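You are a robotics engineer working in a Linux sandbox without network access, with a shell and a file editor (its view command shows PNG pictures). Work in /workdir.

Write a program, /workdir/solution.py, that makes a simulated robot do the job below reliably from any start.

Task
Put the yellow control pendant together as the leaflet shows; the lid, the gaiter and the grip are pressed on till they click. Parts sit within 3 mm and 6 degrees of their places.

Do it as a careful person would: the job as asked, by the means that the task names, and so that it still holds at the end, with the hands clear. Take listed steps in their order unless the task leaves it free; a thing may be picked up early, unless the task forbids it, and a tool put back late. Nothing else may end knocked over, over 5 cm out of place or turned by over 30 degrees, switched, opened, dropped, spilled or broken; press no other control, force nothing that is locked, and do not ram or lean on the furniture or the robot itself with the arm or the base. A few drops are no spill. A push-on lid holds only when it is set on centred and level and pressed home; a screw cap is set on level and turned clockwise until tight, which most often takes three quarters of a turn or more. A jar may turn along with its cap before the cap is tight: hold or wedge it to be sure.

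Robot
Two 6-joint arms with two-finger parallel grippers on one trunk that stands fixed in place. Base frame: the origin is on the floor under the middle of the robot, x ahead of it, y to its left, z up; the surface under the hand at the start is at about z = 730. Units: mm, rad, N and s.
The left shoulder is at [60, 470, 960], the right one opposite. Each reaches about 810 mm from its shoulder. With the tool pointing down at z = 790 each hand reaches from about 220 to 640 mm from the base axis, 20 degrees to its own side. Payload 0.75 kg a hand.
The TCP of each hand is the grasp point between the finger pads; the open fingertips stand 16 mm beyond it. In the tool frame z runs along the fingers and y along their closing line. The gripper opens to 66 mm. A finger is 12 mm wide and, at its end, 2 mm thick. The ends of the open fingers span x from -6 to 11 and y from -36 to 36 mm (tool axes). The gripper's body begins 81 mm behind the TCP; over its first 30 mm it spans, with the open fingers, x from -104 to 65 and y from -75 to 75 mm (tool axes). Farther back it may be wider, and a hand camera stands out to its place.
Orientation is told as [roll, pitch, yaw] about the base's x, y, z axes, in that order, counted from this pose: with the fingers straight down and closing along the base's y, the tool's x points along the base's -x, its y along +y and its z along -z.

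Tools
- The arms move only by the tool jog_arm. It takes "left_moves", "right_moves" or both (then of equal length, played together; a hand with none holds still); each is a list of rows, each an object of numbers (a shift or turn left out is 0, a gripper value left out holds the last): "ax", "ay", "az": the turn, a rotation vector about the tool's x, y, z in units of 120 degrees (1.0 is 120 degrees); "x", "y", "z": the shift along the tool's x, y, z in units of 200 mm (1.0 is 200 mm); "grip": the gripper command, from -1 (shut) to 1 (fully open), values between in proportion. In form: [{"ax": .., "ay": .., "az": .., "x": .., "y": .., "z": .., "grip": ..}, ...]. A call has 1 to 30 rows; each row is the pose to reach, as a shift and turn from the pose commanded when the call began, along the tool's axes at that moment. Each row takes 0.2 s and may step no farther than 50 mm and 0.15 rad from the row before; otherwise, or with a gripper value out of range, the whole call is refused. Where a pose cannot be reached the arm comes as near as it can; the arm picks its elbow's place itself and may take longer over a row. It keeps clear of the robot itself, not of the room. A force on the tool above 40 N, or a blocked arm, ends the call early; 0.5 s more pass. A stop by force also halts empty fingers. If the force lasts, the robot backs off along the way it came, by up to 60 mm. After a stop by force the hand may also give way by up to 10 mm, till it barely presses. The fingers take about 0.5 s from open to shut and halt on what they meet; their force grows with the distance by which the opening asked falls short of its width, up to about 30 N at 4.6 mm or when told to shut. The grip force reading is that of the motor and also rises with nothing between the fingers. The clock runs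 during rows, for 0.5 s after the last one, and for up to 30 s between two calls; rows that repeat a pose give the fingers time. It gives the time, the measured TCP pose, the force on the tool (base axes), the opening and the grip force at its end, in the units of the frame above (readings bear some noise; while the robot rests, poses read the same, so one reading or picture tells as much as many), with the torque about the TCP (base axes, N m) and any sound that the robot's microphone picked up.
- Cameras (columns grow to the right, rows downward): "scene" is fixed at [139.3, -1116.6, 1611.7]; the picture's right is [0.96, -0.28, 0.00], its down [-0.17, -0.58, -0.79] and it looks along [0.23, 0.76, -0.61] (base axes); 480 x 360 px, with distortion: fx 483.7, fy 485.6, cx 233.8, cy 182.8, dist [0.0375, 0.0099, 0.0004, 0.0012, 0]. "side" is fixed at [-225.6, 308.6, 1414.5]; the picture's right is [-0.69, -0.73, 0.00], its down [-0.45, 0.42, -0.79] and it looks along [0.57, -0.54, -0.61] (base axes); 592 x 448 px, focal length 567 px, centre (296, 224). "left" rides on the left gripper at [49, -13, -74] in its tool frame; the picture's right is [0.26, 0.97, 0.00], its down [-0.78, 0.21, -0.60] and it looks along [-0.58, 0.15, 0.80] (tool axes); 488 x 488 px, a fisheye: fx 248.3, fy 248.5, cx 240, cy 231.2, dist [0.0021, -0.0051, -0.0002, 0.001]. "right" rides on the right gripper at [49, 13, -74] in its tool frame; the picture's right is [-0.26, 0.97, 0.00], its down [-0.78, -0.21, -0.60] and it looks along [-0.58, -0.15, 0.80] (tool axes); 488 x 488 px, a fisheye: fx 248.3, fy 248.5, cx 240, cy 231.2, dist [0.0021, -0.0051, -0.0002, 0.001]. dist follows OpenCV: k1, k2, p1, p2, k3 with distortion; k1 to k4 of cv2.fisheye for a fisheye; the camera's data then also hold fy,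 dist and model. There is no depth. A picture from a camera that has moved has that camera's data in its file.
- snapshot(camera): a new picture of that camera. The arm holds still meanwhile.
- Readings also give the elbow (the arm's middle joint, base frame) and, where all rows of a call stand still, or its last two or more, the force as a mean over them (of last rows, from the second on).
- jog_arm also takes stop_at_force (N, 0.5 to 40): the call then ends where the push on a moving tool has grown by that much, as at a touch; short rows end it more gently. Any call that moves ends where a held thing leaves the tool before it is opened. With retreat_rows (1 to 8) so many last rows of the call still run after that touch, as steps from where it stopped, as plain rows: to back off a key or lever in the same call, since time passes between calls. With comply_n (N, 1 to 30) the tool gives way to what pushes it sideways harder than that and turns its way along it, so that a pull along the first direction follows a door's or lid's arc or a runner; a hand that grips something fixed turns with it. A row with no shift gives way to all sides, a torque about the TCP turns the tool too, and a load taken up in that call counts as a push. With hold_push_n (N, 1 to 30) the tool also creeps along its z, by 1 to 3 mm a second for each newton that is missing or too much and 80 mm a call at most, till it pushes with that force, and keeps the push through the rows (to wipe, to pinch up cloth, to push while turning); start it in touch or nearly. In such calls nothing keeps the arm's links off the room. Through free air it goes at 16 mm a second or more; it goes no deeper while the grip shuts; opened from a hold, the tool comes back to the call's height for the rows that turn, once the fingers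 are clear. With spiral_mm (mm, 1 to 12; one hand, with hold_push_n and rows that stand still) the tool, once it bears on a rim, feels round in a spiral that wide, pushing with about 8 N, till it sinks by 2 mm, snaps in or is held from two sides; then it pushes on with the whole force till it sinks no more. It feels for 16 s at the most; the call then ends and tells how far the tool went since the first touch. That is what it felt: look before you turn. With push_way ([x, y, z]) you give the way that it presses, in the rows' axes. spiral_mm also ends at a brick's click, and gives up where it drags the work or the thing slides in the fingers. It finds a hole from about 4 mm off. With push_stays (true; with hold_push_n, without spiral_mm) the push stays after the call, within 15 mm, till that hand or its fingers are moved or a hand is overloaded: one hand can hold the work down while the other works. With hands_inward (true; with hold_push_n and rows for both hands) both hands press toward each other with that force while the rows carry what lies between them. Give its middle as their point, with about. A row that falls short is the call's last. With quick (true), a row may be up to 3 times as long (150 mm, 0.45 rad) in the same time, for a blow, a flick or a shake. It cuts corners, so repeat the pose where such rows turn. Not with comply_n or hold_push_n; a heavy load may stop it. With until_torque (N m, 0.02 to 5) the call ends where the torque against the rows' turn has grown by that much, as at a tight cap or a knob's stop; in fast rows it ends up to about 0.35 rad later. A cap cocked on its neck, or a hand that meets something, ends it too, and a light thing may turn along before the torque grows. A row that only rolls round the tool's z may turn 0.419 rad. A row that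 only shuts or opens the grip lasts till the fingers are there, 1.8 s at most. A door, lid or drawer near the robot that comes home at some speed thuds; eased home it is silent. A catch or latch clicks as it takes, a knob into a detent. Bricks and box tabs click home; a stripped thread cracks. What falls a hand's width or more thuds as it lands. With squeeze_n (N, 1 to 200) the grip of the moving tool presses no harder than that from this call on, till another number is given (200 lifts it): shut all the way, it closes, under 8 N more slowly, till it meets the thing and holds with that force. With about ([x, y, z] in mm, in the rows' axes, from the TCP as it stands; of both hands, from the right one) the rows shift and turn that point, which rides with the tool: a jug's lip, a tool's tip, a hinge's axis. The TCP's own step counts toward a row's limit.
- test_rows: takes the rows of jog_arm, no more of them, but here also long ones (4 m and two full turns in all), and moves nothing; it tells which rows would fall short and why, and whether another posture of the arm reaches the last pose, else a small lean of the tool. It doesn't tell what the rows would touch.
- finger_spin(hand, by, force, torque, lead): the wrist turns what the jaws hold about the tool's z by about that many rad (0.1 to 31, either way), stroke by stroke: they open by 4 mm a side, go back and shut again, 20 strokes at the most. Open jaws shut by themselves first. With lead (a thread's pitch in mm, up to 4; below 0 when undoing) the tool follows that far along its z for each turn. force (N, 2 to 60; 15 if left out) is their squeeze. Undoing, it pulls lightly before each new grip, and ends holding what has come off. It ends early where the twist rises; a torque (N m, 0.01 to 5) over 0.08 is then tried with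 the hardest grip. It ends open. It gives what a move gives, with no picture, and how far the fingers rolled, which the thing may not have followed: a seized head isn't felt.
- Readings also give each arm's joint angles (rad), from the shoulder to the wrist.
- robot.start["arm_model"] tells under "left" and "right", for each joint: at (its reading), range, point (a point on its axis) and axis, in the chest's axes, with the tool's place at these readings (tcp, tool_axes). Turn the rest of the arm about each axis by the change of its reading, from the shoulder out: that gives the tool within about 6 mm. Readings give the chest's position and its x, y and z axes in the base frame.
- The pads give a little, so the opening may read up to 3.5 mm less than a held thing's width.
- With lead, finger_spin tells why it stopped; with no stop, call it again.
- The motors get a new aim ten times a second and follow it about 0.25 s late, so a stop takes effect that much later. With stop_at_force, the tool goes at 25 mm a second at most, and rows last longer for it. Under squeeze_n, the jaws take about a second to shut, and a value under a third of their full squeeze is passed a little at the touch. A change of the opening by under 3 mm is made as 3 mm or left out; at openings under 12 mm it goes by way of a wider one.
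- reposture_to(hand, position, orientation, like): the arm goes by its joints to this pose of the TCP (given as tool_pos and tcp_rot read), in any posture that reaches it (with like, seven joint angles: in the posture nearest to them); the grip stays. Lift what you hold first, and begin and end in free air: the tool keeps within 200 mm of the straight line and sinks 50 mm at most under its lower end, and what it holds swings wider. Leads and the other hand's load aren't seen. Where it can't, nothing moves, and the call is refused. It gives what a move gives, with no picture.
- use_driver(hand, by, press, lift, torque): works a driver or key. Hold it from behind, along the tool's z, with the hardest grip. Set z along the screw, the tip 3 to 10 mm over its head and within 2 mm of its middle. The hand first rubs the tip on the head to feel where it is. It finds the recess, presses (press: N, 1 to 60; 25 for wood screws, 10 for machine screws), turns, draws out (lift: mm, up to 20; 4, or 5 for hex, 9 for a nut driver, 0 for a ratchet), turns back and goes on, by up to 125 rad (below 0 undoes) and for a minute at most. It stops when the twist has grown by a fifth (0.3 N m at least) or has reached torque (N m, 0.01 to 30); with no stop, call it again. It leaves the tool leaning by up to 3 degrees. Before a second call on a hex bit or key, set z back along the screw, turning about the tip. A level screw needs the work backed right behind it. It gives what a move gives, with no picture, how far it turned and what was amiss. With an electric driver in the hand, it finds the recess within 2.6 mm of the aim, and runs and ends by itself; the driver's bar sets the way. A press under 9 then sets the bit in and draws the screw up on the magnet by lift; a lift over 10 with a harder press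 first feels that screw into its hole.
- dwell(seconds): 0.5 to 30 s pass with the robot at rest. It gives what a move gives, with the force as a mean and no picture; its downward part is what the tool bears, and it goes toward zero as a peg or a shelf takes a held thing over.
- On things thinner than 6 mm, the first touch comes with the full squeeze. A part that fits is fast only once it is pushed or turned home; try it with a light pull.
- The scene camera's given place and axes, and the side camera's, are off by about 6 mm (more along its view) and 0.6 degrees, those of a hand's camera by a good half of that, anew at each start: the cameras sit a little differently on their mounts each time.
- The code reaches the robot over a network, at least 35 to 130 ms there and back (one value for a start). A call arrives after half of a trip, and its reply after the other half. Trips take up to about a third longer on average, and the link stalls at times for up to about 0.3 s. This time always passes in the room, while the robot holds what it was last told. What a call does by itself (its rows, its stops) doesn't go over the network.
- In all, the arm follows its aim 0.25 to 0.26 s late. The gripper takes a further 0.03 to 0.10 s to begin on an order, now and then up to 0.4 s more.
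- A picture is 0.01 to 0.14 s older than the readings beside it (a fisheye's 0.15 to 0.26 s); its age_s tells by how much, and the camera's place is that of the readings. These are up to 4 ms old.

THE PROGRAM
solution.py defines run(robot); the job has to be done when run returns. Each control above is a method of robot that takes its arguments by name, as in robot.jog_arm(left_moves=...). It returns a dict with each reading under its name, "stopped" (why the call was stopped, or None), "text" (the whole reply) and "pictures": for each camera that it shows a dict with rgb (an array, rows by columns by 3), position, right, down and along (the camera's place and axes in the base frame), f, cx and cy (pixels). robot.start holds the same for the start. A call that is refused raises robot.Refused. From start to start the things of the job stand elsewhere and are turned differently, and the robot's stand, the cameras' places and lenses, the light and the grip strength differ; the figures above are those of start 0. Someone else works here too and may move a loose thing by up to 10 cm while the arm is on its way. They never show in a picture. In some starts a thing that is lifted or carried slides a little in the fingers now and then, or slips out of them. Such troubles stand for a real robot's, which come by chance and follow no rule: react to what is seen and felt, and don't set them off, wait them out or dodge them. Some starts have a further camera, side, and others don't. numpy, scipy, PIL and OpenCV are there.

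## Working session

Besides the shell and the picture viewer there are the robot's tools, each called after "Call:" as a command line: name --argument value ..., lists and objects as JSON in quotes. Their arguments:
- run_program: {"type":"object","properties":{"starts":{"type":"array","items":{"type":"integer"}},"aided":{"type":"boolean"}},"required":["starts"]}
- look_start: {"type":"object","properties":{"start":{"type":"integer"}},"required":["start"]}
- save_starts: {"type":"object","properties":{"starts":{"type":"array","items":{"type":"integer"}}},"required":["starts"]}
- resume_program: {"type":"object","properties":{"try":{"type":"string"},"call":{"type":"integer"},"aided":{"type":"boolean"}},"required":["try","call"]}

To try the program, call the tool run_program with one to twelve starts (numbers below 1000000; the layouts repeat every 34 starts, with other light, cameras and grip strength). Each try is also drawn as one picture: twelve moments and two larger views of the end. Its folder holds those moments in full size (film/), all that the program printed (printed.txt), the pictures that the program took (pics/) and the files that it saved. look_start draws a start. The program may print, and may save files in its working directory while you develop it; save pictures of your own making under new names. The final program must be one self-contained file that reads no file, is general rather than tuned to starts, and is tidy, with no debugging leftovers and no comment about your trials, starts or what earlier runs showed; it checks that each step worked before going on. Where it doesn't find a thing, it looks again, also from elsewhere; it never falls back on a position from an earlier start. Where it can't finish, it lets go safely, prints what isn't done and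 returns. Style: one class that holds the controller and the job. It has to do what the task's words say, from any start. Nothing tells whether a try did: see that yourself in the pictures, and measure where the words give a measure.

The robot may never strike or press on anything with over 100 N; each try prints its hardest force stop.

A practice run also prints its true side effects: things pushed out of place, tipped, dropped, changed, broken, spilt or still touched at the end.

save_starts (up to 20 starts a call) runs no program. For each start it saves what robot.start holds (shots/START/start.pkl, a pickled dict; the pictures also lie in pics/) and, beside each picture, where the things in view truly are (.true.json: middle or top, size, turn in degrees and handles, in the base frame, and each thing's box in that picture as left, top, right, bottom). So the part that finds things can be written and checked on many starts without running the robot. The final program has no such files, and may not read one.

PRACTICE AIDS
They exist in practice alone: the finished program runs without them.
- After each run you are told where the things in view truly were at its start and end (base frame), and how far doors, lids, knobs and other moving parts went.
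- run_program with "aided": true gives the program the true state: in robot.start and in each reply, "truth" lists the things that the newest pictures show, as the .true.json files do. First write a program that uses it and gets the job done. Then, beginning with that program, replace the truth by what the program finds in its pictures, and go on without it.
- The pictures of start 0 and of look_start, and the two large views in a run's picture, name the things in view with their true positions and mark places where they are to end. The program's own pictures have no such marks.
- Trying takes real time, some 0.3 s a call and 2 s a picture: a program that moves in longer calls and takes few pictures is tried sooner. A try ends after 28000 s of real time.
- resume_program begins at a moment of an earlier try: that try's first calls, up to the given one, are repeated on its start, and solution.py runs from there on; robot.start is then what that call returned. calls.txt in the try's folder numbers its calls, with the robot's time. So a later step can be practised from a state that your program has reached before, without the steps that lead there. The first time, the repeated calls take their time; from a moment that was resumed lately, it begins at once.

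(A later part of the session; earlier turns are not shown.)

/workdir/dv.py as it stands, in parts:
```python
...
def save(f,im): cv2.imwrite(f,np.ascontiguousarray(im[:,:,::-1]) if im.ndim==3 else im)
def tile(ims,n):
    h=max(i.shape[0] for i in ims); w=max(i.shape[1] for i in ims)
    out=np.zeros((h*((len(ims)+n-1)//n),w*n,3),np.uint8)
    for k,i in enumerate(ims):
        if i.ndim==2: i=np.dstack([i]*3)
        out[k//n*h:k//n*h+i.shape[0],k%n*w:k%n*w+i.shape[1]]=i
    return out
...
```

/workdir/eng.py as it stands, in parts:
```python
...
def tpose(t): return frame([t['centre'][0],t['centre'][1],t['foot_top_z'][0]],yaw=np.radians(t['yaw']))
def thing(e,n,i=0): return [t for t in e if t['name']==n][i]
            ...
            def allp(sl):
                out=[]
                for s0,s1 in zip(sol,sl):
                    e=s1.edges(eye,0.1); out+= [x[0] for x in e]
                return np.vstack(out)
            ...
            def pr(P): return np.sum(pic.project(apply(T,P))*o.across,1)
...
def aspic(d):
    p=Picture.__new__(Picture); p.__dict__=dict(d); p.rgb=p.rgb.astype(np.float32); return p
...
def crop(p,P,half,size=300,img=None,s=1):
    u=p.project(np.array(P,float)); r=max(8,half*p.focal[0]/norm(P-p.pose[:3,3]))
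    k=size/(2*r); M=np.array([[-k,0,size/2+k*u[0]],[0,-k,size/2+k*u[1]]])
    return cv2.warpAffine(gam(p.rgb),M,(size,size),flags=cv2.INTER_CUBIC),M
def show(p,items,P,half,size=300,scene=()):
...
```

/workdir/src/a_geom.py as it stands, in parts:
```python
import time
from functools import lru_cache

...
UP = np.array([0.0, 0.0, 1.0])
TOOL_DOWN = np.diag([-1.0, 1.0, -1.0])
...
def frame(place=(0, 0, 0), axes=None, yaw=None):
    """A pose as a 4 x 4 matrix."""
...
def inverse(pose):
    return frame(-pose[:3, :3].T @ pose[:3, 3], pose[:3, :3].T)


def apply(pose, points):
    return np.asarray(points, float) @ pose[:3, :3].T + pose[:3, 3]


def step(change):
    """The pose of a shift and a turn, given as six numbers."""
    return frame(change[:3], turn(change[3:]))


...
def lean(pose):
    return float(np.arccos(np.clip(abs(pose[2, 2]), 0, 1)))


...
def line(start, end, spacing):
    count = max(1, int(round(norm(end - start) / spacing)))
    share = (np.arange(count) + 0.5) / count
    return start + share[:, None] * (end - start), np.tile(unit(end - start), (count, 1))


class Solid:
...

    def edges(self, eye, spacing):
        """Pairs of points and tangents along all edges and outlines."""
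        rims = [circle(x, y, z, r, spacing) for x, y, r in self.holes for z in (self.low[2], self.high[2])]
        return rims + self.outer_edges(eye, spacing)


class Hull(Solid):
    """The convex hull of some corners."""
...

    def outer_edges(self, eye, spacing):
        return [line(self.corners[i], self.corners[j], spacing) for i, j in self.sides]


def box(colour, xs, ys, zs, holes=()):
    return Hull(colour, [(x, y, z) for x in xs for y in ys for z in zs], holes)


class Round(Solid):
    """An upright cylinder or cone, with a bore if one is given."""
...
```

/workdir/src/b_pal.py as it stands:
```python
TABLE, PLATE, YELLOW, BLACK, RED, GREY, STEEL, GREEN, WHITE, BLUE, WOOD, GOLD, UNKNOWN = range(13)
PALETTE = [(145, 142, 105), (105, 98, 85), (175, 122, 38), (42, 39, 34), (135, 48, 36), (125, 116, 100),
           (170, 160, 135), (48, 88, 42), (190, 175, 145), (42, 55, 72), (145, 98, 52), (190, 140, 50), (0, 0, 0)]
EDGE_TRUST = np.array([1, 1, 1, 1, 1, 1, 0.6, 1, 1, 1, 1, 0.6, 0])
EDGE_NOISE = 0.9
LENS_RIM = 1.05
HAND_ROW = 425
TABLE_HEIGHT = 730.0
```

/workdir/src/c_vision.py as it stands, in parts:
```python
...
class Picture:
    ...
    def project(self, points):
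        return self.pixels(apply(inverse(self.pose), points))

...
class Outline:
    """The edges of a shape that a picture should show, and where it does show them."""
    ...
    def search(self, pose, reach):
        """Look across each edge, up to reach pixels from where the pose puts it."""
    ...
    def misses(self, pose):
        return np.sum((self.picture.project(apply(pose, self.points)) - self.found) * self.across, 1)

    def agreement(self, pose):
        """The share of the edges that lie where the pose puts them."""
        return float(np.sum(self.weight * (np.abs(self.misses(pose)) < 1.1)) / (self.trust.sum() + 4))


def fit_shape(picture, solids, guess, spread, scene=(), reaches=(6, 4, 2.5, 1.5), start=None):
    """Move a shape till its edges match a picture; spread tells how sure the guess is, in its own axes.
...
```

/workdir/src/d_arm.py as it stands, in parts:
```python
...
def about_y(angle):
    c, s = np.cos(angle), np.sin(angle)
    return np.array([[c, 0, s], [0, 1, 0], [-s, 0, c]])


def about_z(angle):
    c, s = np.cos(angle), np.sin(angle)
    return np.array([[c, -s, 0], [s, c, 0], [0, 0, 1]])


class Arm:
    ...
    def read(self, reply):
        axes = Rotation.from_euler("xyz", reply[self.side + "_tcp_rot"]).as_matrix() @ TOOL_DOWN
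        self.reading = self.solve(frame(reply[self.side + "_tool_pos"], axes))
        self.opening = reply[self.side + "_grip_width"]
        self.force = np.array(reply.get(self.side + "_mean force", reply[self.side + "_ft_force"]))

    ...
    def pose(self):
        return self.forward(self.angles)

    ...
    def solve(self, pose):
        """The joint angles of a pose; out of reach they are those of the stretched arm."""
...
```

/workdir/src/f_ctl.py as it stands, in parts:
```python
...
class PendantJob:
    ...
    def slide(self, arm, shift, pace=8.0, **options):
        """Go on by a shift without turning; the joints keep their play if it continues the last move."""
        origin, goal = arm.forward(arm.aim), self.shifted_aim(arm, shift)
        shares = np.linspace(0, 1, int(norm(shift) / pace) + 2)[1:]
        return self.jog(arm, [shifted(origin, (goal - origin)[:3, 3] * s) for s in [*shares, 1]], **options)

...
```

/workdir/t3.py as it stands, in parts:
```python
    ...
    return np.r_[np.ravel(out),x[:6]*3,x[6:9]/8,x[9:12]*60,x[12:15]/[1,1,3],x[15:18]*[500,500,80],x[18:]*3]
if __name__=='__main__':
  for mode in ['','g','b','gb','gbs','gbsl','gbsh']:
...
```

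View /workdir/v/a.png

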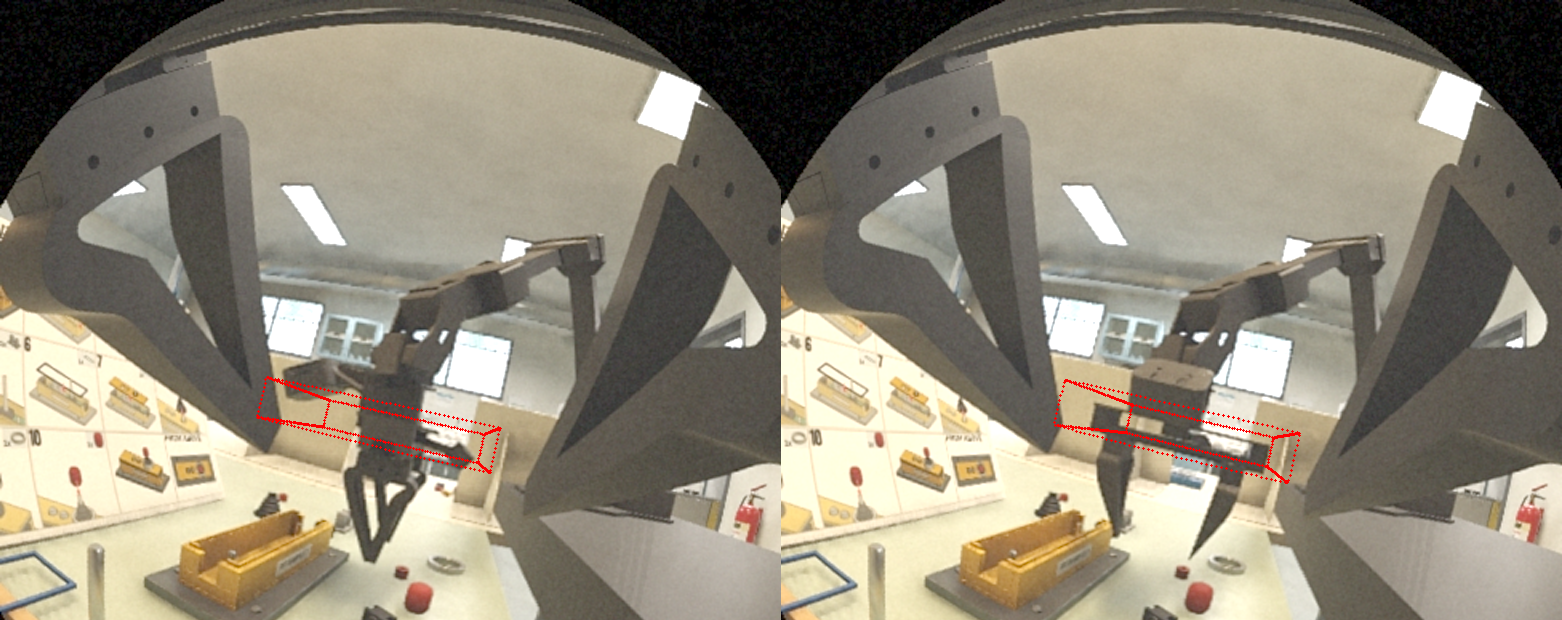

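```bash
cd /workdir && cat > t5.py <<'E'
from eng import *
D=pickle.load(open('runs/011_start9/views.pkl','rb'))
V=[(t,aspic(d)) for t,s,d in D['views']]
tr=D['truth']; c0=thing(tr,'pendant case')['centre']; sh=np.array([60,-470,0.])
da=np.arctan2(*(D['case'][:3,3]-sh)[1::-1])-np.arctan2(*(c0-sh)[1::-1])
E=frame(sh,yaw=da)@frame(-sh)
ims=[]
for n,i,h in (('slot grommet',0,20),('slot grommet',1,20),('rubber keypad',0,32),('stick gaiter',0,30),('stick grip',0,22),('clamp collar',0,32),('damper ring',0,15)):
    for t,p in V:
        if t==n+str(i): ims.append(cv2.convertScaleAbs(crop(p,apply(E,thing(tr,n,i)['centre']),h,250)[0],alpha=1.6 if 'gro' in n or 'gai' in n else 1))
dv.save('v/a.png',dv.tile([ims[k] for k in (0,1,2,4,5,6,7,8,9,11,12,13,15,17,18,19,21,22)],6))
E
python t5.py
```

```text
(no output)
```

View /workdir/v/a.png

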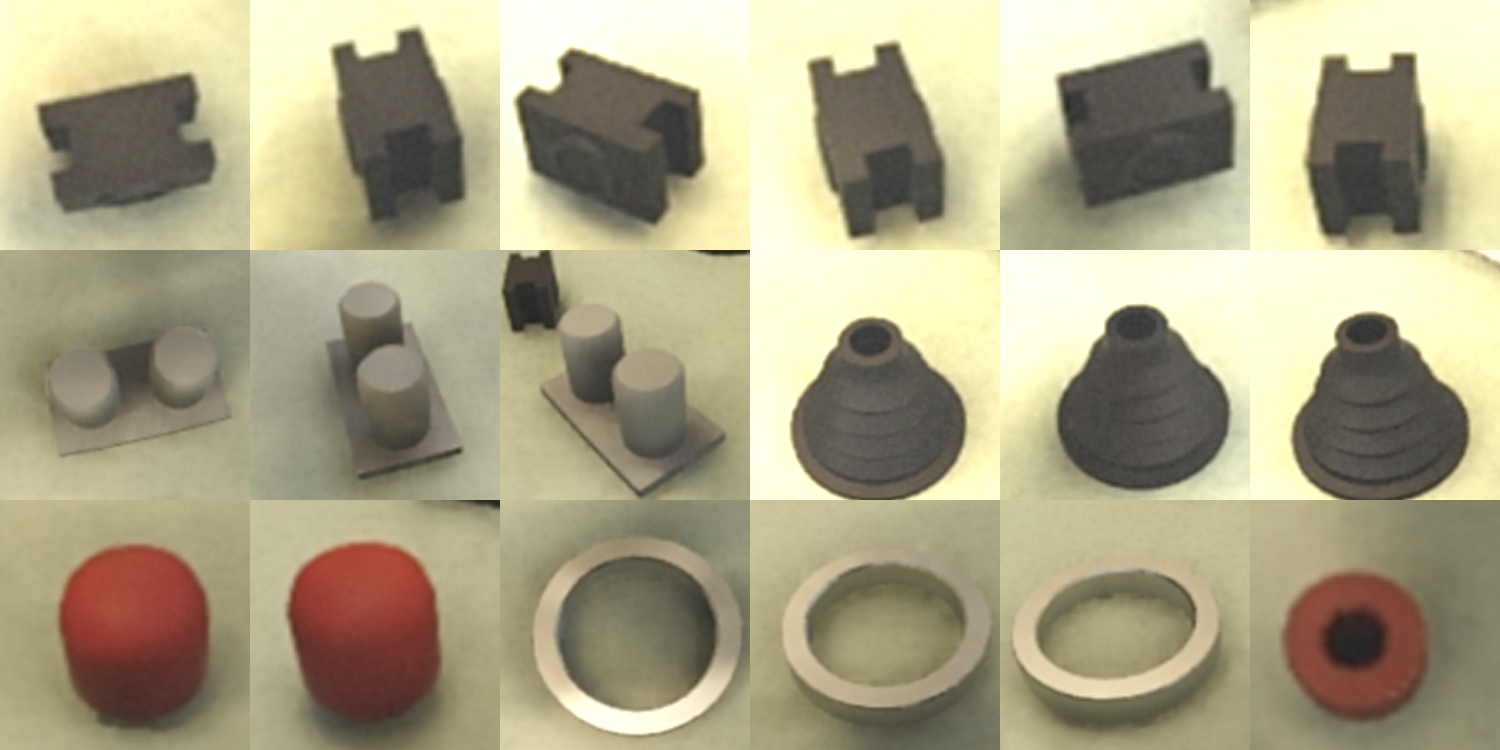

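```bash
cd /workdir && cat > fitparts.py <<'E'
from eng import *
import inspect,sys
from scipy.spatial import cKDTree
def jointfit(model,free,views,T,scene=(),rounds=(8,5,3,2,1.5,1.5),tilt=False,nudge=(.25,.002),fix={}):
    par={k:v.default for k,v in inspect.signature(model).parameters.items()}; par.update(fix)
    N=[np.zeros(6) for v in views]; S=np.repeat(nudge,3)**-2.; P=np.array([1e-3,1e-3,.01 if tilt else 9,*[1 if tilt else 1e7]*2,1.]); T0=T
    for reach in rounds:
        sol=model(**par); alts=[model(**{**par,f:par[f]+.25}) for f in free]; n=len(free); tot=n+6+6*len(views)
        rowsJ=[];ms=[];ws=[];ag=[]
        for i,p in enumerate(views):
            Tv=T@step(N[i]); o=Outline(p,sol,Tv,scene,spacing=2)
            if len(o.points)<8: continue
            o.search(Tv,reach); m=o.misses(Tv); ag.append(o.agreement(Tv))
            Jp=np.stack([(o.misses(Tv@step(e))-m)/e.sum() for e in np.diag([.02]*3+[2e-4]*3)],1)
            eye=apply(inverse(Tv),p.pose[:3,3]); allp=lambda sl:np.vstack([x[0] for s in sl for x in s.edges(eye,.1)])
            P0=allp(sol); q0=P0[cKDTree(P0).query(o.points)[1]]; pr=lambda X:np.sum(p.project(apply(Tv,X))*o.across,1)
            J=np.zeros((len(m),tot)); J[:,n:n+6]=Jp; J[:,n+6+6*i:n+12+6*i]=Jp
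            for k,a in enumerate(alts):
                P1=allp(a); K=(pr(P1[cKDTree(P1).query(q0)[1]])-pr(q0))/.25; K[np.abs(K)<.1]=0; J[:,k]=K
            rowsJ.append(J); ms.append(m); ws.append(o.weight)
        J=np.vstack(rowsJ); m=np.concatenate(ms); w0=np.concatenate(ws); pri=np.r_[np.full(n,.5 if reach<6 else 50),P,np.tile(S,len(views))]; cur=np.r_[np.zeros(n),gap(T0,T),np.ravel(N)]; d=np.zeros(tot)
        for it in range(4):
            w=w0/(1+((m+J@d)/max(.6,reach/3))**2)**2; H=J.T@(w[:,None]*J)+np.diag(pri); d=-np.linalg.solve(H,J.T@(w*m)+pri*cur)
        for f,x in zip(free,d): par[f]+=float(np.clip(x,-1.5,1.5))
        T=T@step(d[n:n+6]); N=[a+b for a,b in zip(N,d[n+6:].reshape(-1,6))]
    sd=np.sqrt(np.diag(np.linalg.inv(H)))
    print(model.__name__,'agree',np.round(ag,2),' '.join('%s=%.1f(%.1f)'%(f,par[f],s) for f,s in zip(free,sd)),gap(T0,T))
    return model(**par),[T@step(x) for x in N]
def grommet(t=6.5,g=3.4,w=12,n=8,h=18):
    return [box(BLACK,(-g,g),(-n,n),(0,h))]+[box(BLACK,(k*g,k*t),(-w,w),(0,h)) for k in(-1,1)]
def damper(r=8,h=12,b=3.5): return [Round(RED,r,(0,h),bore=b),Round(BLACK,b-.05,(0,h-.05))]
def keypad(l=23,w=13,t=3,x=12,r=8,h=28): return [box(GREY,(-l,l),(-w,w),(0,t))]+[Round(GREY,r,(t,h),k*x) for k in(-1,1)]
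def gaiter(r0=22,z0=3,r1=19,z1=7,r2=10.5,z2=27,r3=7,h=34): return [Round(BLACK,r0,(0,z0)),Round(BLACK,r1,(z0,z1)),Round(BLACK,(r1,r2),(z1,z2)),Round(BLACK,r3,(z2,h))]
def grip(r0=10,z0=4,r=12.4,z1=20,r2=10.5,z2=25,r3=6,h=27): return [Round(RED,(r0,r),(0,z0)),Round(RED,r,(z0,z1)),Round(RED,(r,r2),(z1,z2)),Round(RED,(r2,r3),(z2,h))]
def collar(r=25.5,b=20,h=9): return [Round(STEEL,r,(h-.3,h),bore=b)]
def board(l=71,w=18,t=2,hx=62,hr=3.5,fx=-25,fl=26,fw=16,fb=2.5,fh=7,sx=36,bw=10,bh=14,sr=4,sh=75,px=12,pr=6):
    s=[box(GREEN,(-l,l),(-w,w),(0,t),[(-hx,0,hr),(hx,0,hr)]),box(BLACK,(sx-bw,sx+bw),(-bw,bw),(t,bh)),Round(STEEL,sr,(bh,sh),sx)]
    for k in(-1,1): s+=[box(WHITE,(fx-fl,fx+fl),(k*fw,k*(fw-fb)),(t,fh)),box(WHITE,(fx+k*fl,fx+k*(fl-fb)),(fb-fw,fw-fb),(t,fh)),Round(GOLD,pr,(t,t+.2),fx+k*px)]
    return s
def lid(l=93,w=27,z0=7,z1=11,kx=-25,kd=12,kr=9,sx=36,sr=9,br=12,bh=16):
    return [box(YELLOW,(-l,l),(-w,w),(z0,z1),[(kx-kd,0,kr),(kx+kd,0,kr),(sx,0,sr)]),Round(YELLOW,br,(z1,bh),sx,bore=sr)]
def gasket(l=93,w=27,b=3.3,h=4): return [box(BLUE,(-l,l),(k*w,k*(w-b)),(0,h)) for k in(-1,1)]+[box(BLUE,(k*l,k*(l-b)),(b-w,w-b),(0,h)) for k in(-1,1)]
def load(f):
    D=pickle.load(open(f,'rb')); V=[(t,aspic(d)) for t,s,d in D['views']]
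    tr=D['truth']; c0=thing(tr,'pendant case')['centre']; sh=np.array([60,-470,0.])
    da=np.arctan2(*(D['case'][:3,3]-sh)[1::-1])-np.arctan2(*(c0-sh)[1::-1])
    return V,tr,frame(sh+[0,0,D['case'][2,3]-730],yaw=da)@frame(-sh),D
if __name__=='__main__':
    V,tr,E,D=load('runs/011_start9/views.pkl'); ims=[]
    for n,i,m,free,h in (('slot grommet',0,grommet,'t g w n h',20),('slot grommet',1,grommet,'t g w n h',20),('damper ring',0,damper,'r h b',14),('rubber keypad',0,keypad,'l w t x r h',32),('stick gaiter',0,gaiter,'r0 z0 r1 r2 r3 h',30),('stick grip',0,grip,'r0 r r2 r3 h',22),('clamp collar',0,collar,'r b h',32)):
        vs=[p for t,p in V if t==n+str(i)]; t=thing(tr,n,i)
        sol,Ts=jointfit(m,free.split(),vs,E@tpose(t))
        if i==0: ims+=[show(p,[(sol,T)],apply(E,t['centre']),h,250) for p,T in list(zip(vs,Ts))[:3]]
    dv.save('v/a.png',dv.tile(ims,6))
E
time python fitparts.py
```

```text
grommet agree [0.88 0.76 0.94] t=7.4(0.1) g=3.4(0.1) w=11.9(0.1) n=8.1(0.2) h=16.9(0.3) [-3.12  0.6   0.68 -0.   -0.   -0.  ]
grommet agree [0.73 0.87 0.92 0.85] t=7.5(0.0) g=3.4(0.1) w=12.1(0.1) n=8.1(0.2) h=16.6(0.2) [0.73 2.76 0.53 0.   0.   0.  ]
damper agree [0.96 0.96 0.96 0.96] r=8.0(0.1) h=11.4(0.2) b=3.5(0.1) [-2.39 -2.47  0.11 -0.    0.   -0.  ]
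keypad agree [0.45 0.54 0.67] l=23.1(0.1) w=13.1(0.1) t=4.1(0.3) x=12.1(0.1) r=7.9(0.1) h=25.9(0.3) [ 1.76 -2.49  0.71  0.    0.   -0.  ]
gaiter agree [0.97 0.98 0.98 0.94] r0=21.9(0.1) z0=2.8(0.3) r1=18.4(0.2) r2=10.1(0.1) r3=7.0(0.1) h=33.8(0.3) [ 3.31 -1.01  0.13  0.   -0.   -0.01]
grip agree [0.98 0.89 0.96 0.96] r0=9.4(0.3) r=12.4(0.0) r2=10.8(0.1) r3=6.0(1.4) h=27.0(1.4) [-2.32 -1.11  0.07 -0.   -0.   -0.01]
collar agree [0.83 0.89 0.89 0.77] r=25.1(0.1) b=19.6(0.1) h=10.2(0.1) [-2.98 -1.98 -0.27 -0.    0.    0.01]
real	0m3.542s
user	0m3.767s
sys	0m0.227s
```

View /workdir/v/a.png

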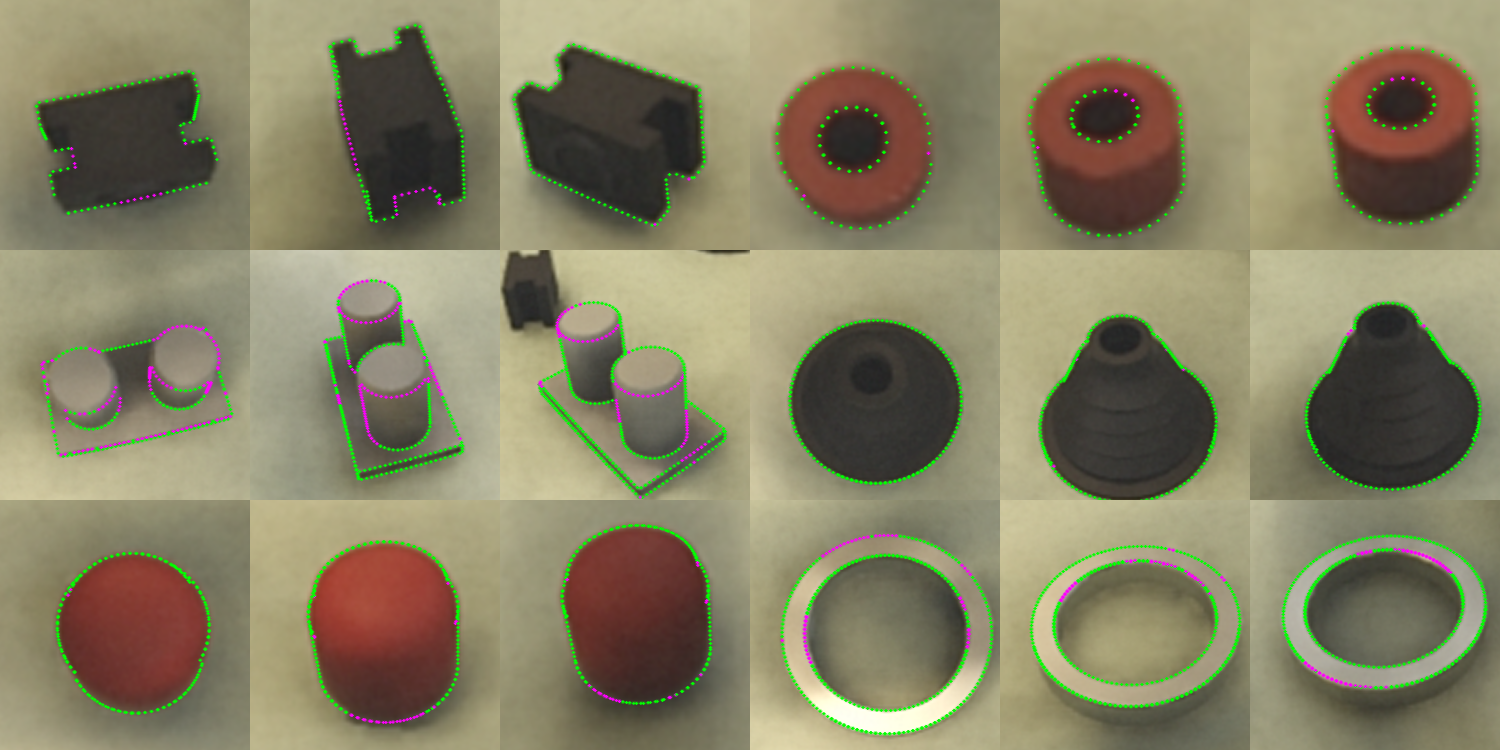

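```bash
cd /workdir && cat > t5.py <<'E'
from fitparts import *
V,tr,E,D=load('runs/011_start9/views.pkl'); ims=[]
def keypad2(l=23,w=13,t=3,x=12,r=8,h=28,r2=7,c=1.5): return [box(GREY,(-l,l),(-w,w),(0,t))]+[s for k in(-1,1) for s in(Round(GREY,r,(t,h-c),k*x),Round(GREY,(r,r2),(h-c,h),k*x))]
jointfit(keypad2,'l w t x r h r2'.split(),[p for t,p in V if t=='rubber keypad0'],E@tpose(thing(tr,'rubber keypad')))
sol,Ts=jointfit(case_shape,'pl pw ph hl hw rim il iw lip lw ll lipend sw sz fl px pz pr bx by br bz'.split(),[p for t,p in V if t=='case'][:7],D['case'],rounds=(2,1.5,1.5,1.5))
for n,m,free in (('joystick board',board,'hx hr fx fl fw fb fh sx bw bh sr sh px pr t'),('pendant lid',lid,'z0 kx kd kr sx sr br bh'),('lid gasket',gasket,'b h l w')):
    vs=[p for t,p in V if t==n+'0']; t=thing(tr,n); T=E@tpose(t); print(t)
    for p in vs[:1]: T=fit_shape(p,m(),T,(8,8,3,.1,.1,.1),reaches=(14,10,6,4))[0]
    sol,Ts=jointfit(m,free.split(),vs,T,tilt=True,nudge=(2,.01),rounds=(8,6,5,4,3,2,1.5,1.5))
    print(Ts[0][:3,3],lean(Ts[0]))
    ims+=[show(p,[(sol,T)],T[:3,3]+UP*15,85,500) for p,T in list(zip(vs,Ts))[1:4]]
dv.save('v/a.png',dv.tile(ims[:7],3)[:1000])
E
time python t5.py
```

```text
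keypad2 agree [0.38 0.51 0.53] l=23.1(0.1) w=13.1(0.1) t=4.0(0.3) x=12.0(0.1) r=7.9(0.1) h=29.7(0.3) r2=4.2(1.4) [ 1.77 -2.51  0.72  0.    0.   -0.  ]
case_shape agree [0.66 0.65 0.78 0.67 0.7  0.74 0.76] pl=110.2(0.1) pw=48.1(0.1) ph=10.8(0.3) hl=93.3(0.1) hw=27.1(0.0) rim=43.0(0.3) il=87.4(0.2) iw=21.3(0.1) lip=46.2(0.3) lw=23.0(0.1) ll=87.9(0.3) lipend=13.2(0.3) sw=8.5(0.1) sz=24.9(0.4) fl=15.1(0.3) px=62.1(0.1) pz=41.4(0.4) pr=2.0(0.1) bx=80.2(0.2) by=37.1(0.1) br=3.0(0.1) bz=14.1(0.4) [-0.05  0.1   0.76  0.   -0.   -0.  ]
{'name': 'joystick board', 'centre': [400.0, 126.0, 779.0], 'size': [142.0, 36.0, 75.0], 'yaw': -76.0, 'tilt': 0, 'foot_top_z': [742.0, 817.0]}
board agree [0.77 0.77 0.72 0.76] hx=61.9(0.2) hr=3.8(0.1) fx=-24.9(0.1) fl=26.6(0.1) fw=16.5(0.1) fb=2.9(0.1) fh=6.0(0.2) sx=35.3(0.2) bw=10.8(0.1) bh=13.9(0.4) sr=4.1(0.2) sh=73.8(0.7) px=12.0(0.1) pr=5.9(0.1) t=2.2(0.2) [-0.22  1.1  -1.99  0.   -0.02  0.  ]
[403.04 119.41 741.14] 0.005738027390883047
{'name': 'pendant lid', 'centre': [269.0, 81.0, 738.0], 'size': [186.0, 54.0, 16.0], 'yaw': -102.0, 'tilt': 0, 'foot_top_z': [730.0, 746.0]}
lid agree [0.89 0.9  0.85 0.87 0.15] z0=6.4(0.2) kx=-25.0(0.2) kd=12.2(0.1) kr=9.5(0.1) sx=36.1(0.2) sr=11.1(0.1) br=11.6(0.2) bh=12.4(0.2) [-1.24  1.17 -0.43  0.01 -0.    0.  ]
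[270.33  74.51 729.44] 0.01189190654525755
{'name': 'lid gasket', 'centre': [508.0, 139.0, 744.0], 'size': [186.0, 54.0, 4.0], 'yaw': -88.0, 'tilt': 0, 'foot_top_z': [742.0, 746.0]}
gasket agree [0.99 0.99 0.99 0.96] b=3.9(0.1) h=2.1(0.1) l=94.0(0.7) w=27.3(0.2) [-0.85  1.44 -0.01  0.    0.    0.  ]
[511.02 132.58 740.12] 0.01184188970598819
real	0m25.887s
user	0m29.017s
sys	0m0.244s
```

View /workdir/v/a.png

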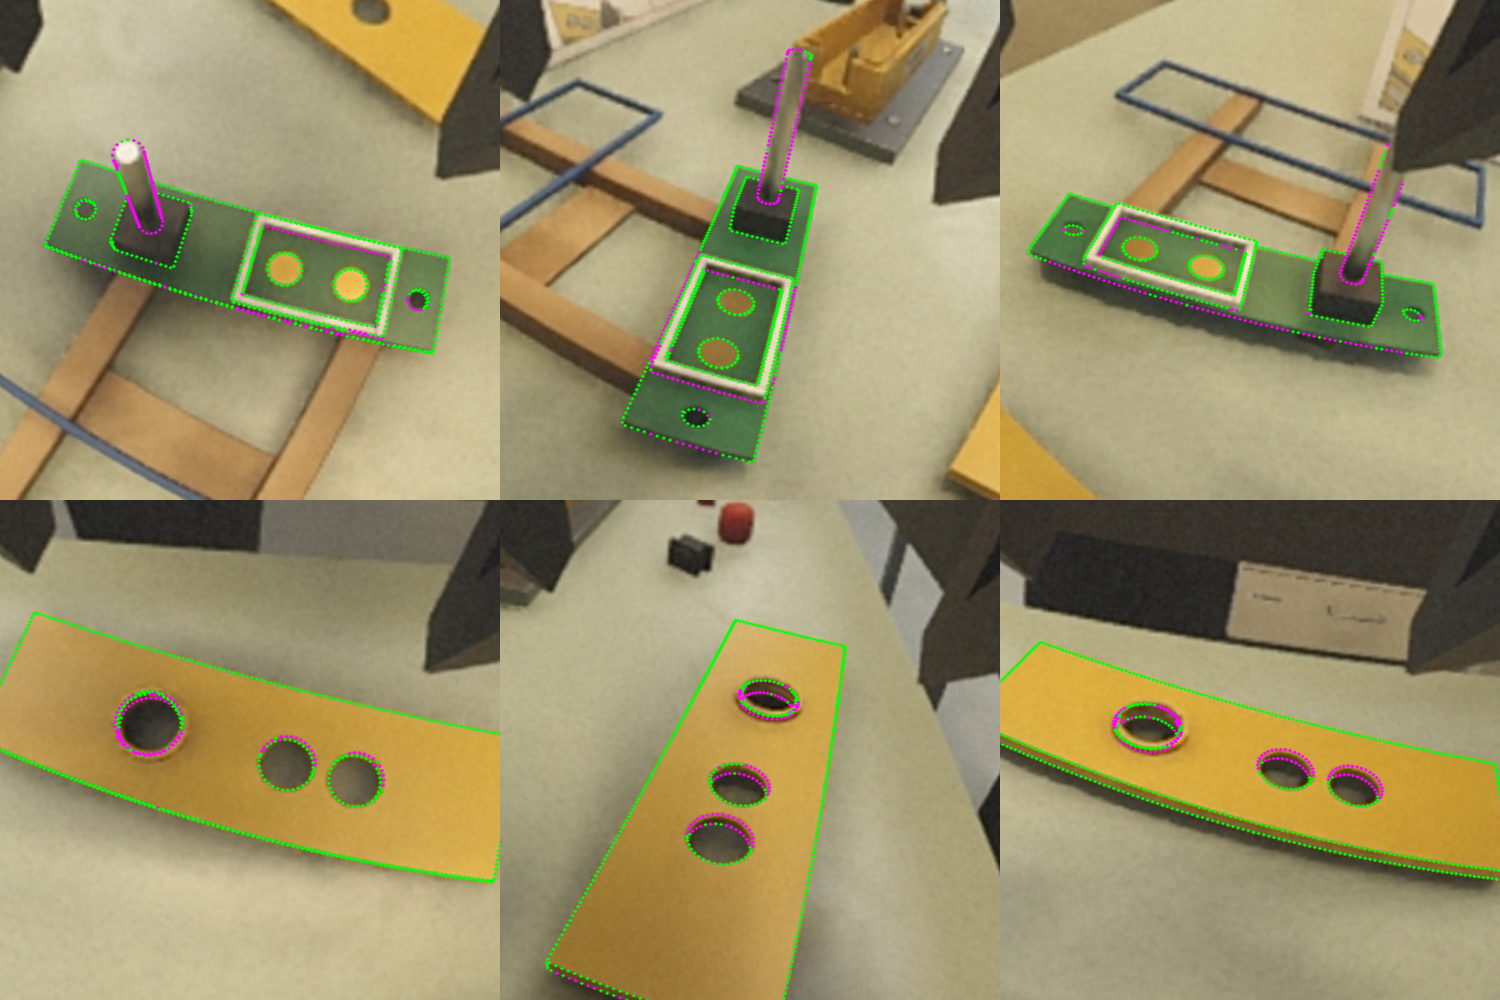

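```bash
cd /workdir
python - <<'E'
s=open('/workdir/src/a_geom.py').read()
s=s.replace('''    def outer_edges(self, eye, spacing):
        return [line(''','''    def outer_distance(self, points):
        return (points @ self.planes[:, :3].T + self.planes[:, 3]).max(1)

    def outer_edges(self, eye, spacing):
        return [line(''')
s=s.replace('''    def outer_edges(self, eye, spacing):
        found = [circle''','''    def outer_distance(self, points):
        radius = self.radii[0] + self.slope * (points[:, 2].clip(*self.zs) - self.zs[0])
        beside = np.hypot(points[:, 0] - self.x, points[:, 1] - self.y) - radius
        return np.maximum(beside, np.maximum(self.zs[0] - points[:, 2], points[:, 2] - self.zs[1]))

    def outer_edges(self, eye, spacing):
        found = [circle''')
s=s.replace('''    def edges(self, eye, spacing):''','''    def distance(self, points):
        """About how far points are outside the body."""
        inside_holes = [radius - np.hypot(points[:, 0] - x, points[:, 1] - y) for x, y, radius in self.holes]
        return np.max([self.outer_distance(points), *inside_holes], 0)

    def edges(self, eye, spacing):''')
s+='''

def skin(solids, spacing):
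    """Points on the edges of some solids."""
    edges = [points for solid in solids for points, _ in solid.edges(solid.middle, spacing)]
    return np.vstack(edges + [solid.corners for solid in solids if isinstance(solid, Hull)])


def clearance(points, scene, enough=30.0):
    """The least distance from points to a list of (solids, pose)."""
    least = enough
    for solids, pose in scene:
        local = apply(inverse(pose), points)
        low, high = np.min([s.low for s in solids], 0), np.max([s.high for s in solids], 0)
        local = local[np.all((local > low - least) & (local < high + least), 1)]
        if len(local):
            least = min(least, *(solid.distance(local).min() for solid in solids))
    return least
'''
open('/workdir/src/a_geom.py','w').write(s)
E
cat > src/e_shapes.py <<'E'


# ---------------------------------------------------------------- the hand and the things

OPEN = 66.0
FINGERTIP = np.array([2.0, 0.0, 15.5])
BLADE = [(8.5, 0.1, 14.8), (-1.2, 0, 14.3), (8.5, 1.7, 14.8), (-1.2, 1.6, 14.3), (-26.6, 7.1, -57), (-26.6, 19, -57),
         (26.5, 6, -48.3), (18, 22, -32)]
KNUCKLE = [(19 + 8.9 * np.cos(a), y, -51.1 + 8.9 * np.sin(a)) for a in np.arange(12) * np.pi / 6 for y in (8, 26.4)]
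ROOT = [(x, y, z) for x in (-17.7, 20) for y in (7.3, 26.4) for z in (-58, -85)]
PAD = [(x, y, z) for x in (-6, 6) for y in (0, 2) for z in (0, 15.5)]
HAND_POINTS = skin([box(BLACK, (-24, 24), (-77, 77), (-111, -78)), box(BLACK, (-36, 36), (-42, 42), (-200, -85)),
                    box(BLACK, (-116, -20), (-28, 28), (-155, -98)), box(BLACK, (20, 68), (-30, 30), (-100, -64))], 14)


@lru_cache(maxsize=None)
def fingers(opening, pieces=(0, 1, 2)):
    """The two fingers in the tool's frame."""
    return [Hull(BLACK, (np.array((BLADE, KNUCKLE, ROOT, PAD)[piece]) + [0, opening / 2, 0]) * [1, side, 1])
            for piece in pieces for side in (-1, 1)]


@lru_cache(maxsize=None)
def finger_points(opening):
    return np.vstack([skin(fingers(opening, (0, 3)), 4), skin(fingers(opening, (1, 2)), 20)])


def walls(colour, outer, inner, zs, x=0.0):
    """A rectangular frame, given by its outer and inner half sizes."""
    return [solid for k in (-1, 1) for solid in (
        box(colour, (x - outer[0], x + outer[0]), (k * inner[1], k * outer[1]), zs),
        box(colour, (x + k * inner[0], x + k * outer[0]), (-inner[1], inner[1]), zs))]


def case_shape():
    solids = [box(PLATE, (-110, 110), (-48, 48), (0.8, 11.8)), box(YELLOW, (-87.2, 87.2), (-21.3, 21.3), (11.8, 16))]
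    for k in (-1, 1):
        solids += [box(YELLOW, (-93.1, 93.1), (k * 21.3, k * 27.1), (11.8, 44)),
                   box(YELLOW, (-88.6, 88.6), (k * 21.3, k * 23), (44, 47.4)),
                   box(YELLOW, (k * 87.2, k * 93.1), (-21.3, 21.3), (11.8, 26)),
                   Round(MIRROR, 3, (16, 41.4), k * POST), Round(STEEL, 2.1, (41.4, 42.4), k * POST)]
        for j in (-1, 1):
            solids += [box(YELLOW, (k * 87.2, k * 93.1), (j * 8.45, j * 21.3), (26, 44)),
                       box(YELLOW, (k * 87.2, k * 88.6), (j * 13.2, j * 21.3), (44, 47.4))]
    return solids


POST, KEYS, STICK = 62.0, -25.0, 36.0


@dataclass
class Grasp:
    """Where the pads meet a part, which way they close, and how far the tips go past that point."""
    point: tuple
    heading: float
    width: float
    bite: float
    cost: float = 0.0

    def hold(self, tilt):
        """The tool's pose in the part's frame."""
        axes = about_z(self.heading - np.pi / 2) @ about_y(tilt) @ TOOL_DOWN
        return frame(self.point, axes) @ frame(self.bite * UP - FINGERTIP)


@dataclass
class Kind:
    """A kind of thing; it looks the same after a turn by a whole circle divided by its symmetry."""
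    name: str
    solids: list
    symmetry: int = 1
    grasps: tuple = ()
    squeeze: float = 15.0
    entry: float = 0.0
    hover: float = 0.0
    arrival: float = 0.0
    drop: float = 0.0

    def __post_init__(self):
        self.points = skin(self.solids, 9)
        self.turns = [frame(yaw=2 * np.pi * k / self.symmetry) for k in range(self.symmetry)]
        self.height = max(solid.high[2] for solid in self.solids)
        self.middle = UP * self.height / 2


ROUND, ALONG, ACROSS = 24, (0.0, np.pi), (np.pi / 2, -np.pi / 2)
CASE = Kind("case", case_shape(), 2)
GROMMET = Kind(
    "slot grommet",
    [box(BLACK, (-3.4, 3.4), (-8.1, 8.1), (0.6, 17.6)), *(box(BLACK, (k * 3.4, k * 7.45), (-12, 12), (0.6, 17.6)) for k in (-1, 1))],
    2, [Grasp((0, 0, 10), 0, 15, 5), Grasp((0, 0, 13), 0, 15, 4, 0.2)], 20, entry=18, hover=25, arrival=30)
DAMPER = Kind(
    "damper ring", [Round(RED, 8, (0, 11.7), bore=3.5), Round(BLACK, 3.45, (0, 11.6))],
    ROUND, [Grasp((0, 0, 7.5), 0, 16, 3.5)], 10, entry=26.5, hover=31, arrival=38, drop=14)
BOARD = Kind(
    "joystick board",
    [box(GREEN, (-71, 71), (-18, 18), (0, 2.1), [(-POST, 0, 3.8), (POST, 0, 3.8)]),
     box(BLACK, (STICK - 11, STICK + 11), (-10.8, 10.8), (2.1, 14)), Round(MIRROR, 4, (14, 75), STICK),
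     *walls(WHITE, (26.6, 16.5), (23.7, 13.6), (2.1, 6), KEYS), *(Round(GOLD, 5.9, (2.1, 2.3), KEYS + x) for x in (-12, 12))],
    1, [Grasp((STICK, 0, 10), heading, 22, 4) for heading in ALONG + ACROSS], 30, entry=14.5, hover=23, arrival=30)
KEYPAD = Kind(
    "keypad",
    [box(GREY, (-23.1, 23.1), (-13.1, 13.1), (0.5, 4.2)), *(Round(GREY, 7.9, (4.2, 27.4), x) for x in (-12, 12))],
    2, [Grasp((12, 0, 21), heading, 16, 5) for heading in ACROSS], 15, entry=4, hover=7.5, arrival=25)
GASKET = Kind(
    "gasket", walls(BLUE, (93, 27), (89.2, 23.2), (1, 3.2)),
    2, [Grasp((x, 0, 2.5), heading, 54, 2, abs(x) / 300) for x in (0, 35, 70) for heading in ACROSS], 10,
    entry=4, hover=8, arrival=70)
LID = Kind(
    "lid",
    [box(YELLOW, (-93, 93), (-27, 27), (6.8, 11), [(KEYS - 12, 0, 9.5), (KEYS + 12, 0, 9.5), (STICK, 0, 11)]),
     Round(YELLOW, 14, (11, 15.5), STICK, bore=11)],
    1, [Grasp((x, 0, 9), heading, 54, 2.5, abs(x) / 150) for x in (0, -30, 30) for heading in ACROSS], 30,
    entry=7, hover=13, arrival=72)
GAITER = Kind(
    "gaiter",
    [Round(BLACK, 21.9, (0, 2.8)), Round(BLACK, 18.4, (2.8, 7)), Round(BLACK, (18.4, 10.1), (7, 27)), Round(BLACK, 7, (27, 33.8))],
    ROUND, [Grasp((0, 0, 31), 0, 14, 3)], 15, entry=24, hover=55, arrival=60)
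COLLAR = Kind(
    "collar", [Round(STEEL, 25.2, (9.2, 9.5), bore=19.6)],
    ROUND, [Grasp((0, 0, 5.5), 0, 50.5, 3.5)], 15, entry=5, hover=24, arrival=56)
GRIP = Kind(
    "grip",
    [Round(RED, (9.4, 12.4), (0, 4)), Round(RED, 12.4, (4, 20)), Round(RED, (12.4, 10.8), (20, 25)), Round(RED, (10.8, 6), (25, 27))],
    ROUND, [Grasp((0, 0, 14), 0, 25, 6)], 30, entry=15, hover=19, arrival=24)
REST = Kind("board rest", [box(WOOD, (-47, 47), (-75, 75), (0, 12))], 2)
LEAFLET = Kind("leaflet", [Hull(WHITE, [(x, y, z) for x in (-210, 210) for y, z in ((-96, 0), (96, 0), (96, 265))])])


@dataclass(eq=False)
class Thing:
    kind: Kind
    pose: np.ndarray = None
    seat: np.ndarray = None
    placed: bool = False


@dataclass
class Plan:
    """How to take a part and where to set it: its poses there, and the tool's pose in its frame."""
    cost: float
    grasp: Grasp
    hold: np.ndarray
    source: np.ndarray
    goal: np.ndarray
E
python - <<'E'
s=open('/workdir/src/b_pal.py').read()
s=s.replace("GOLD, UNKNOWN =","GOLD, MIRROR =")
open('/workdir/src/b_pal.py','w').write(s)
s=open('/workdir/src/c_vision.py').read()
s=s.replace("UNKNOWN","MIRROR")
open('/workdir/src/c_vision.py','w').write(s)
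s=open('/workdir/src/a_geom.py').read()
s=s.replace("from functools","from dataclasses import dataclass\nfrom functools")
open('/workdir/src/a_geom.py','w').write(s)
E
```

```text
(no output)
```

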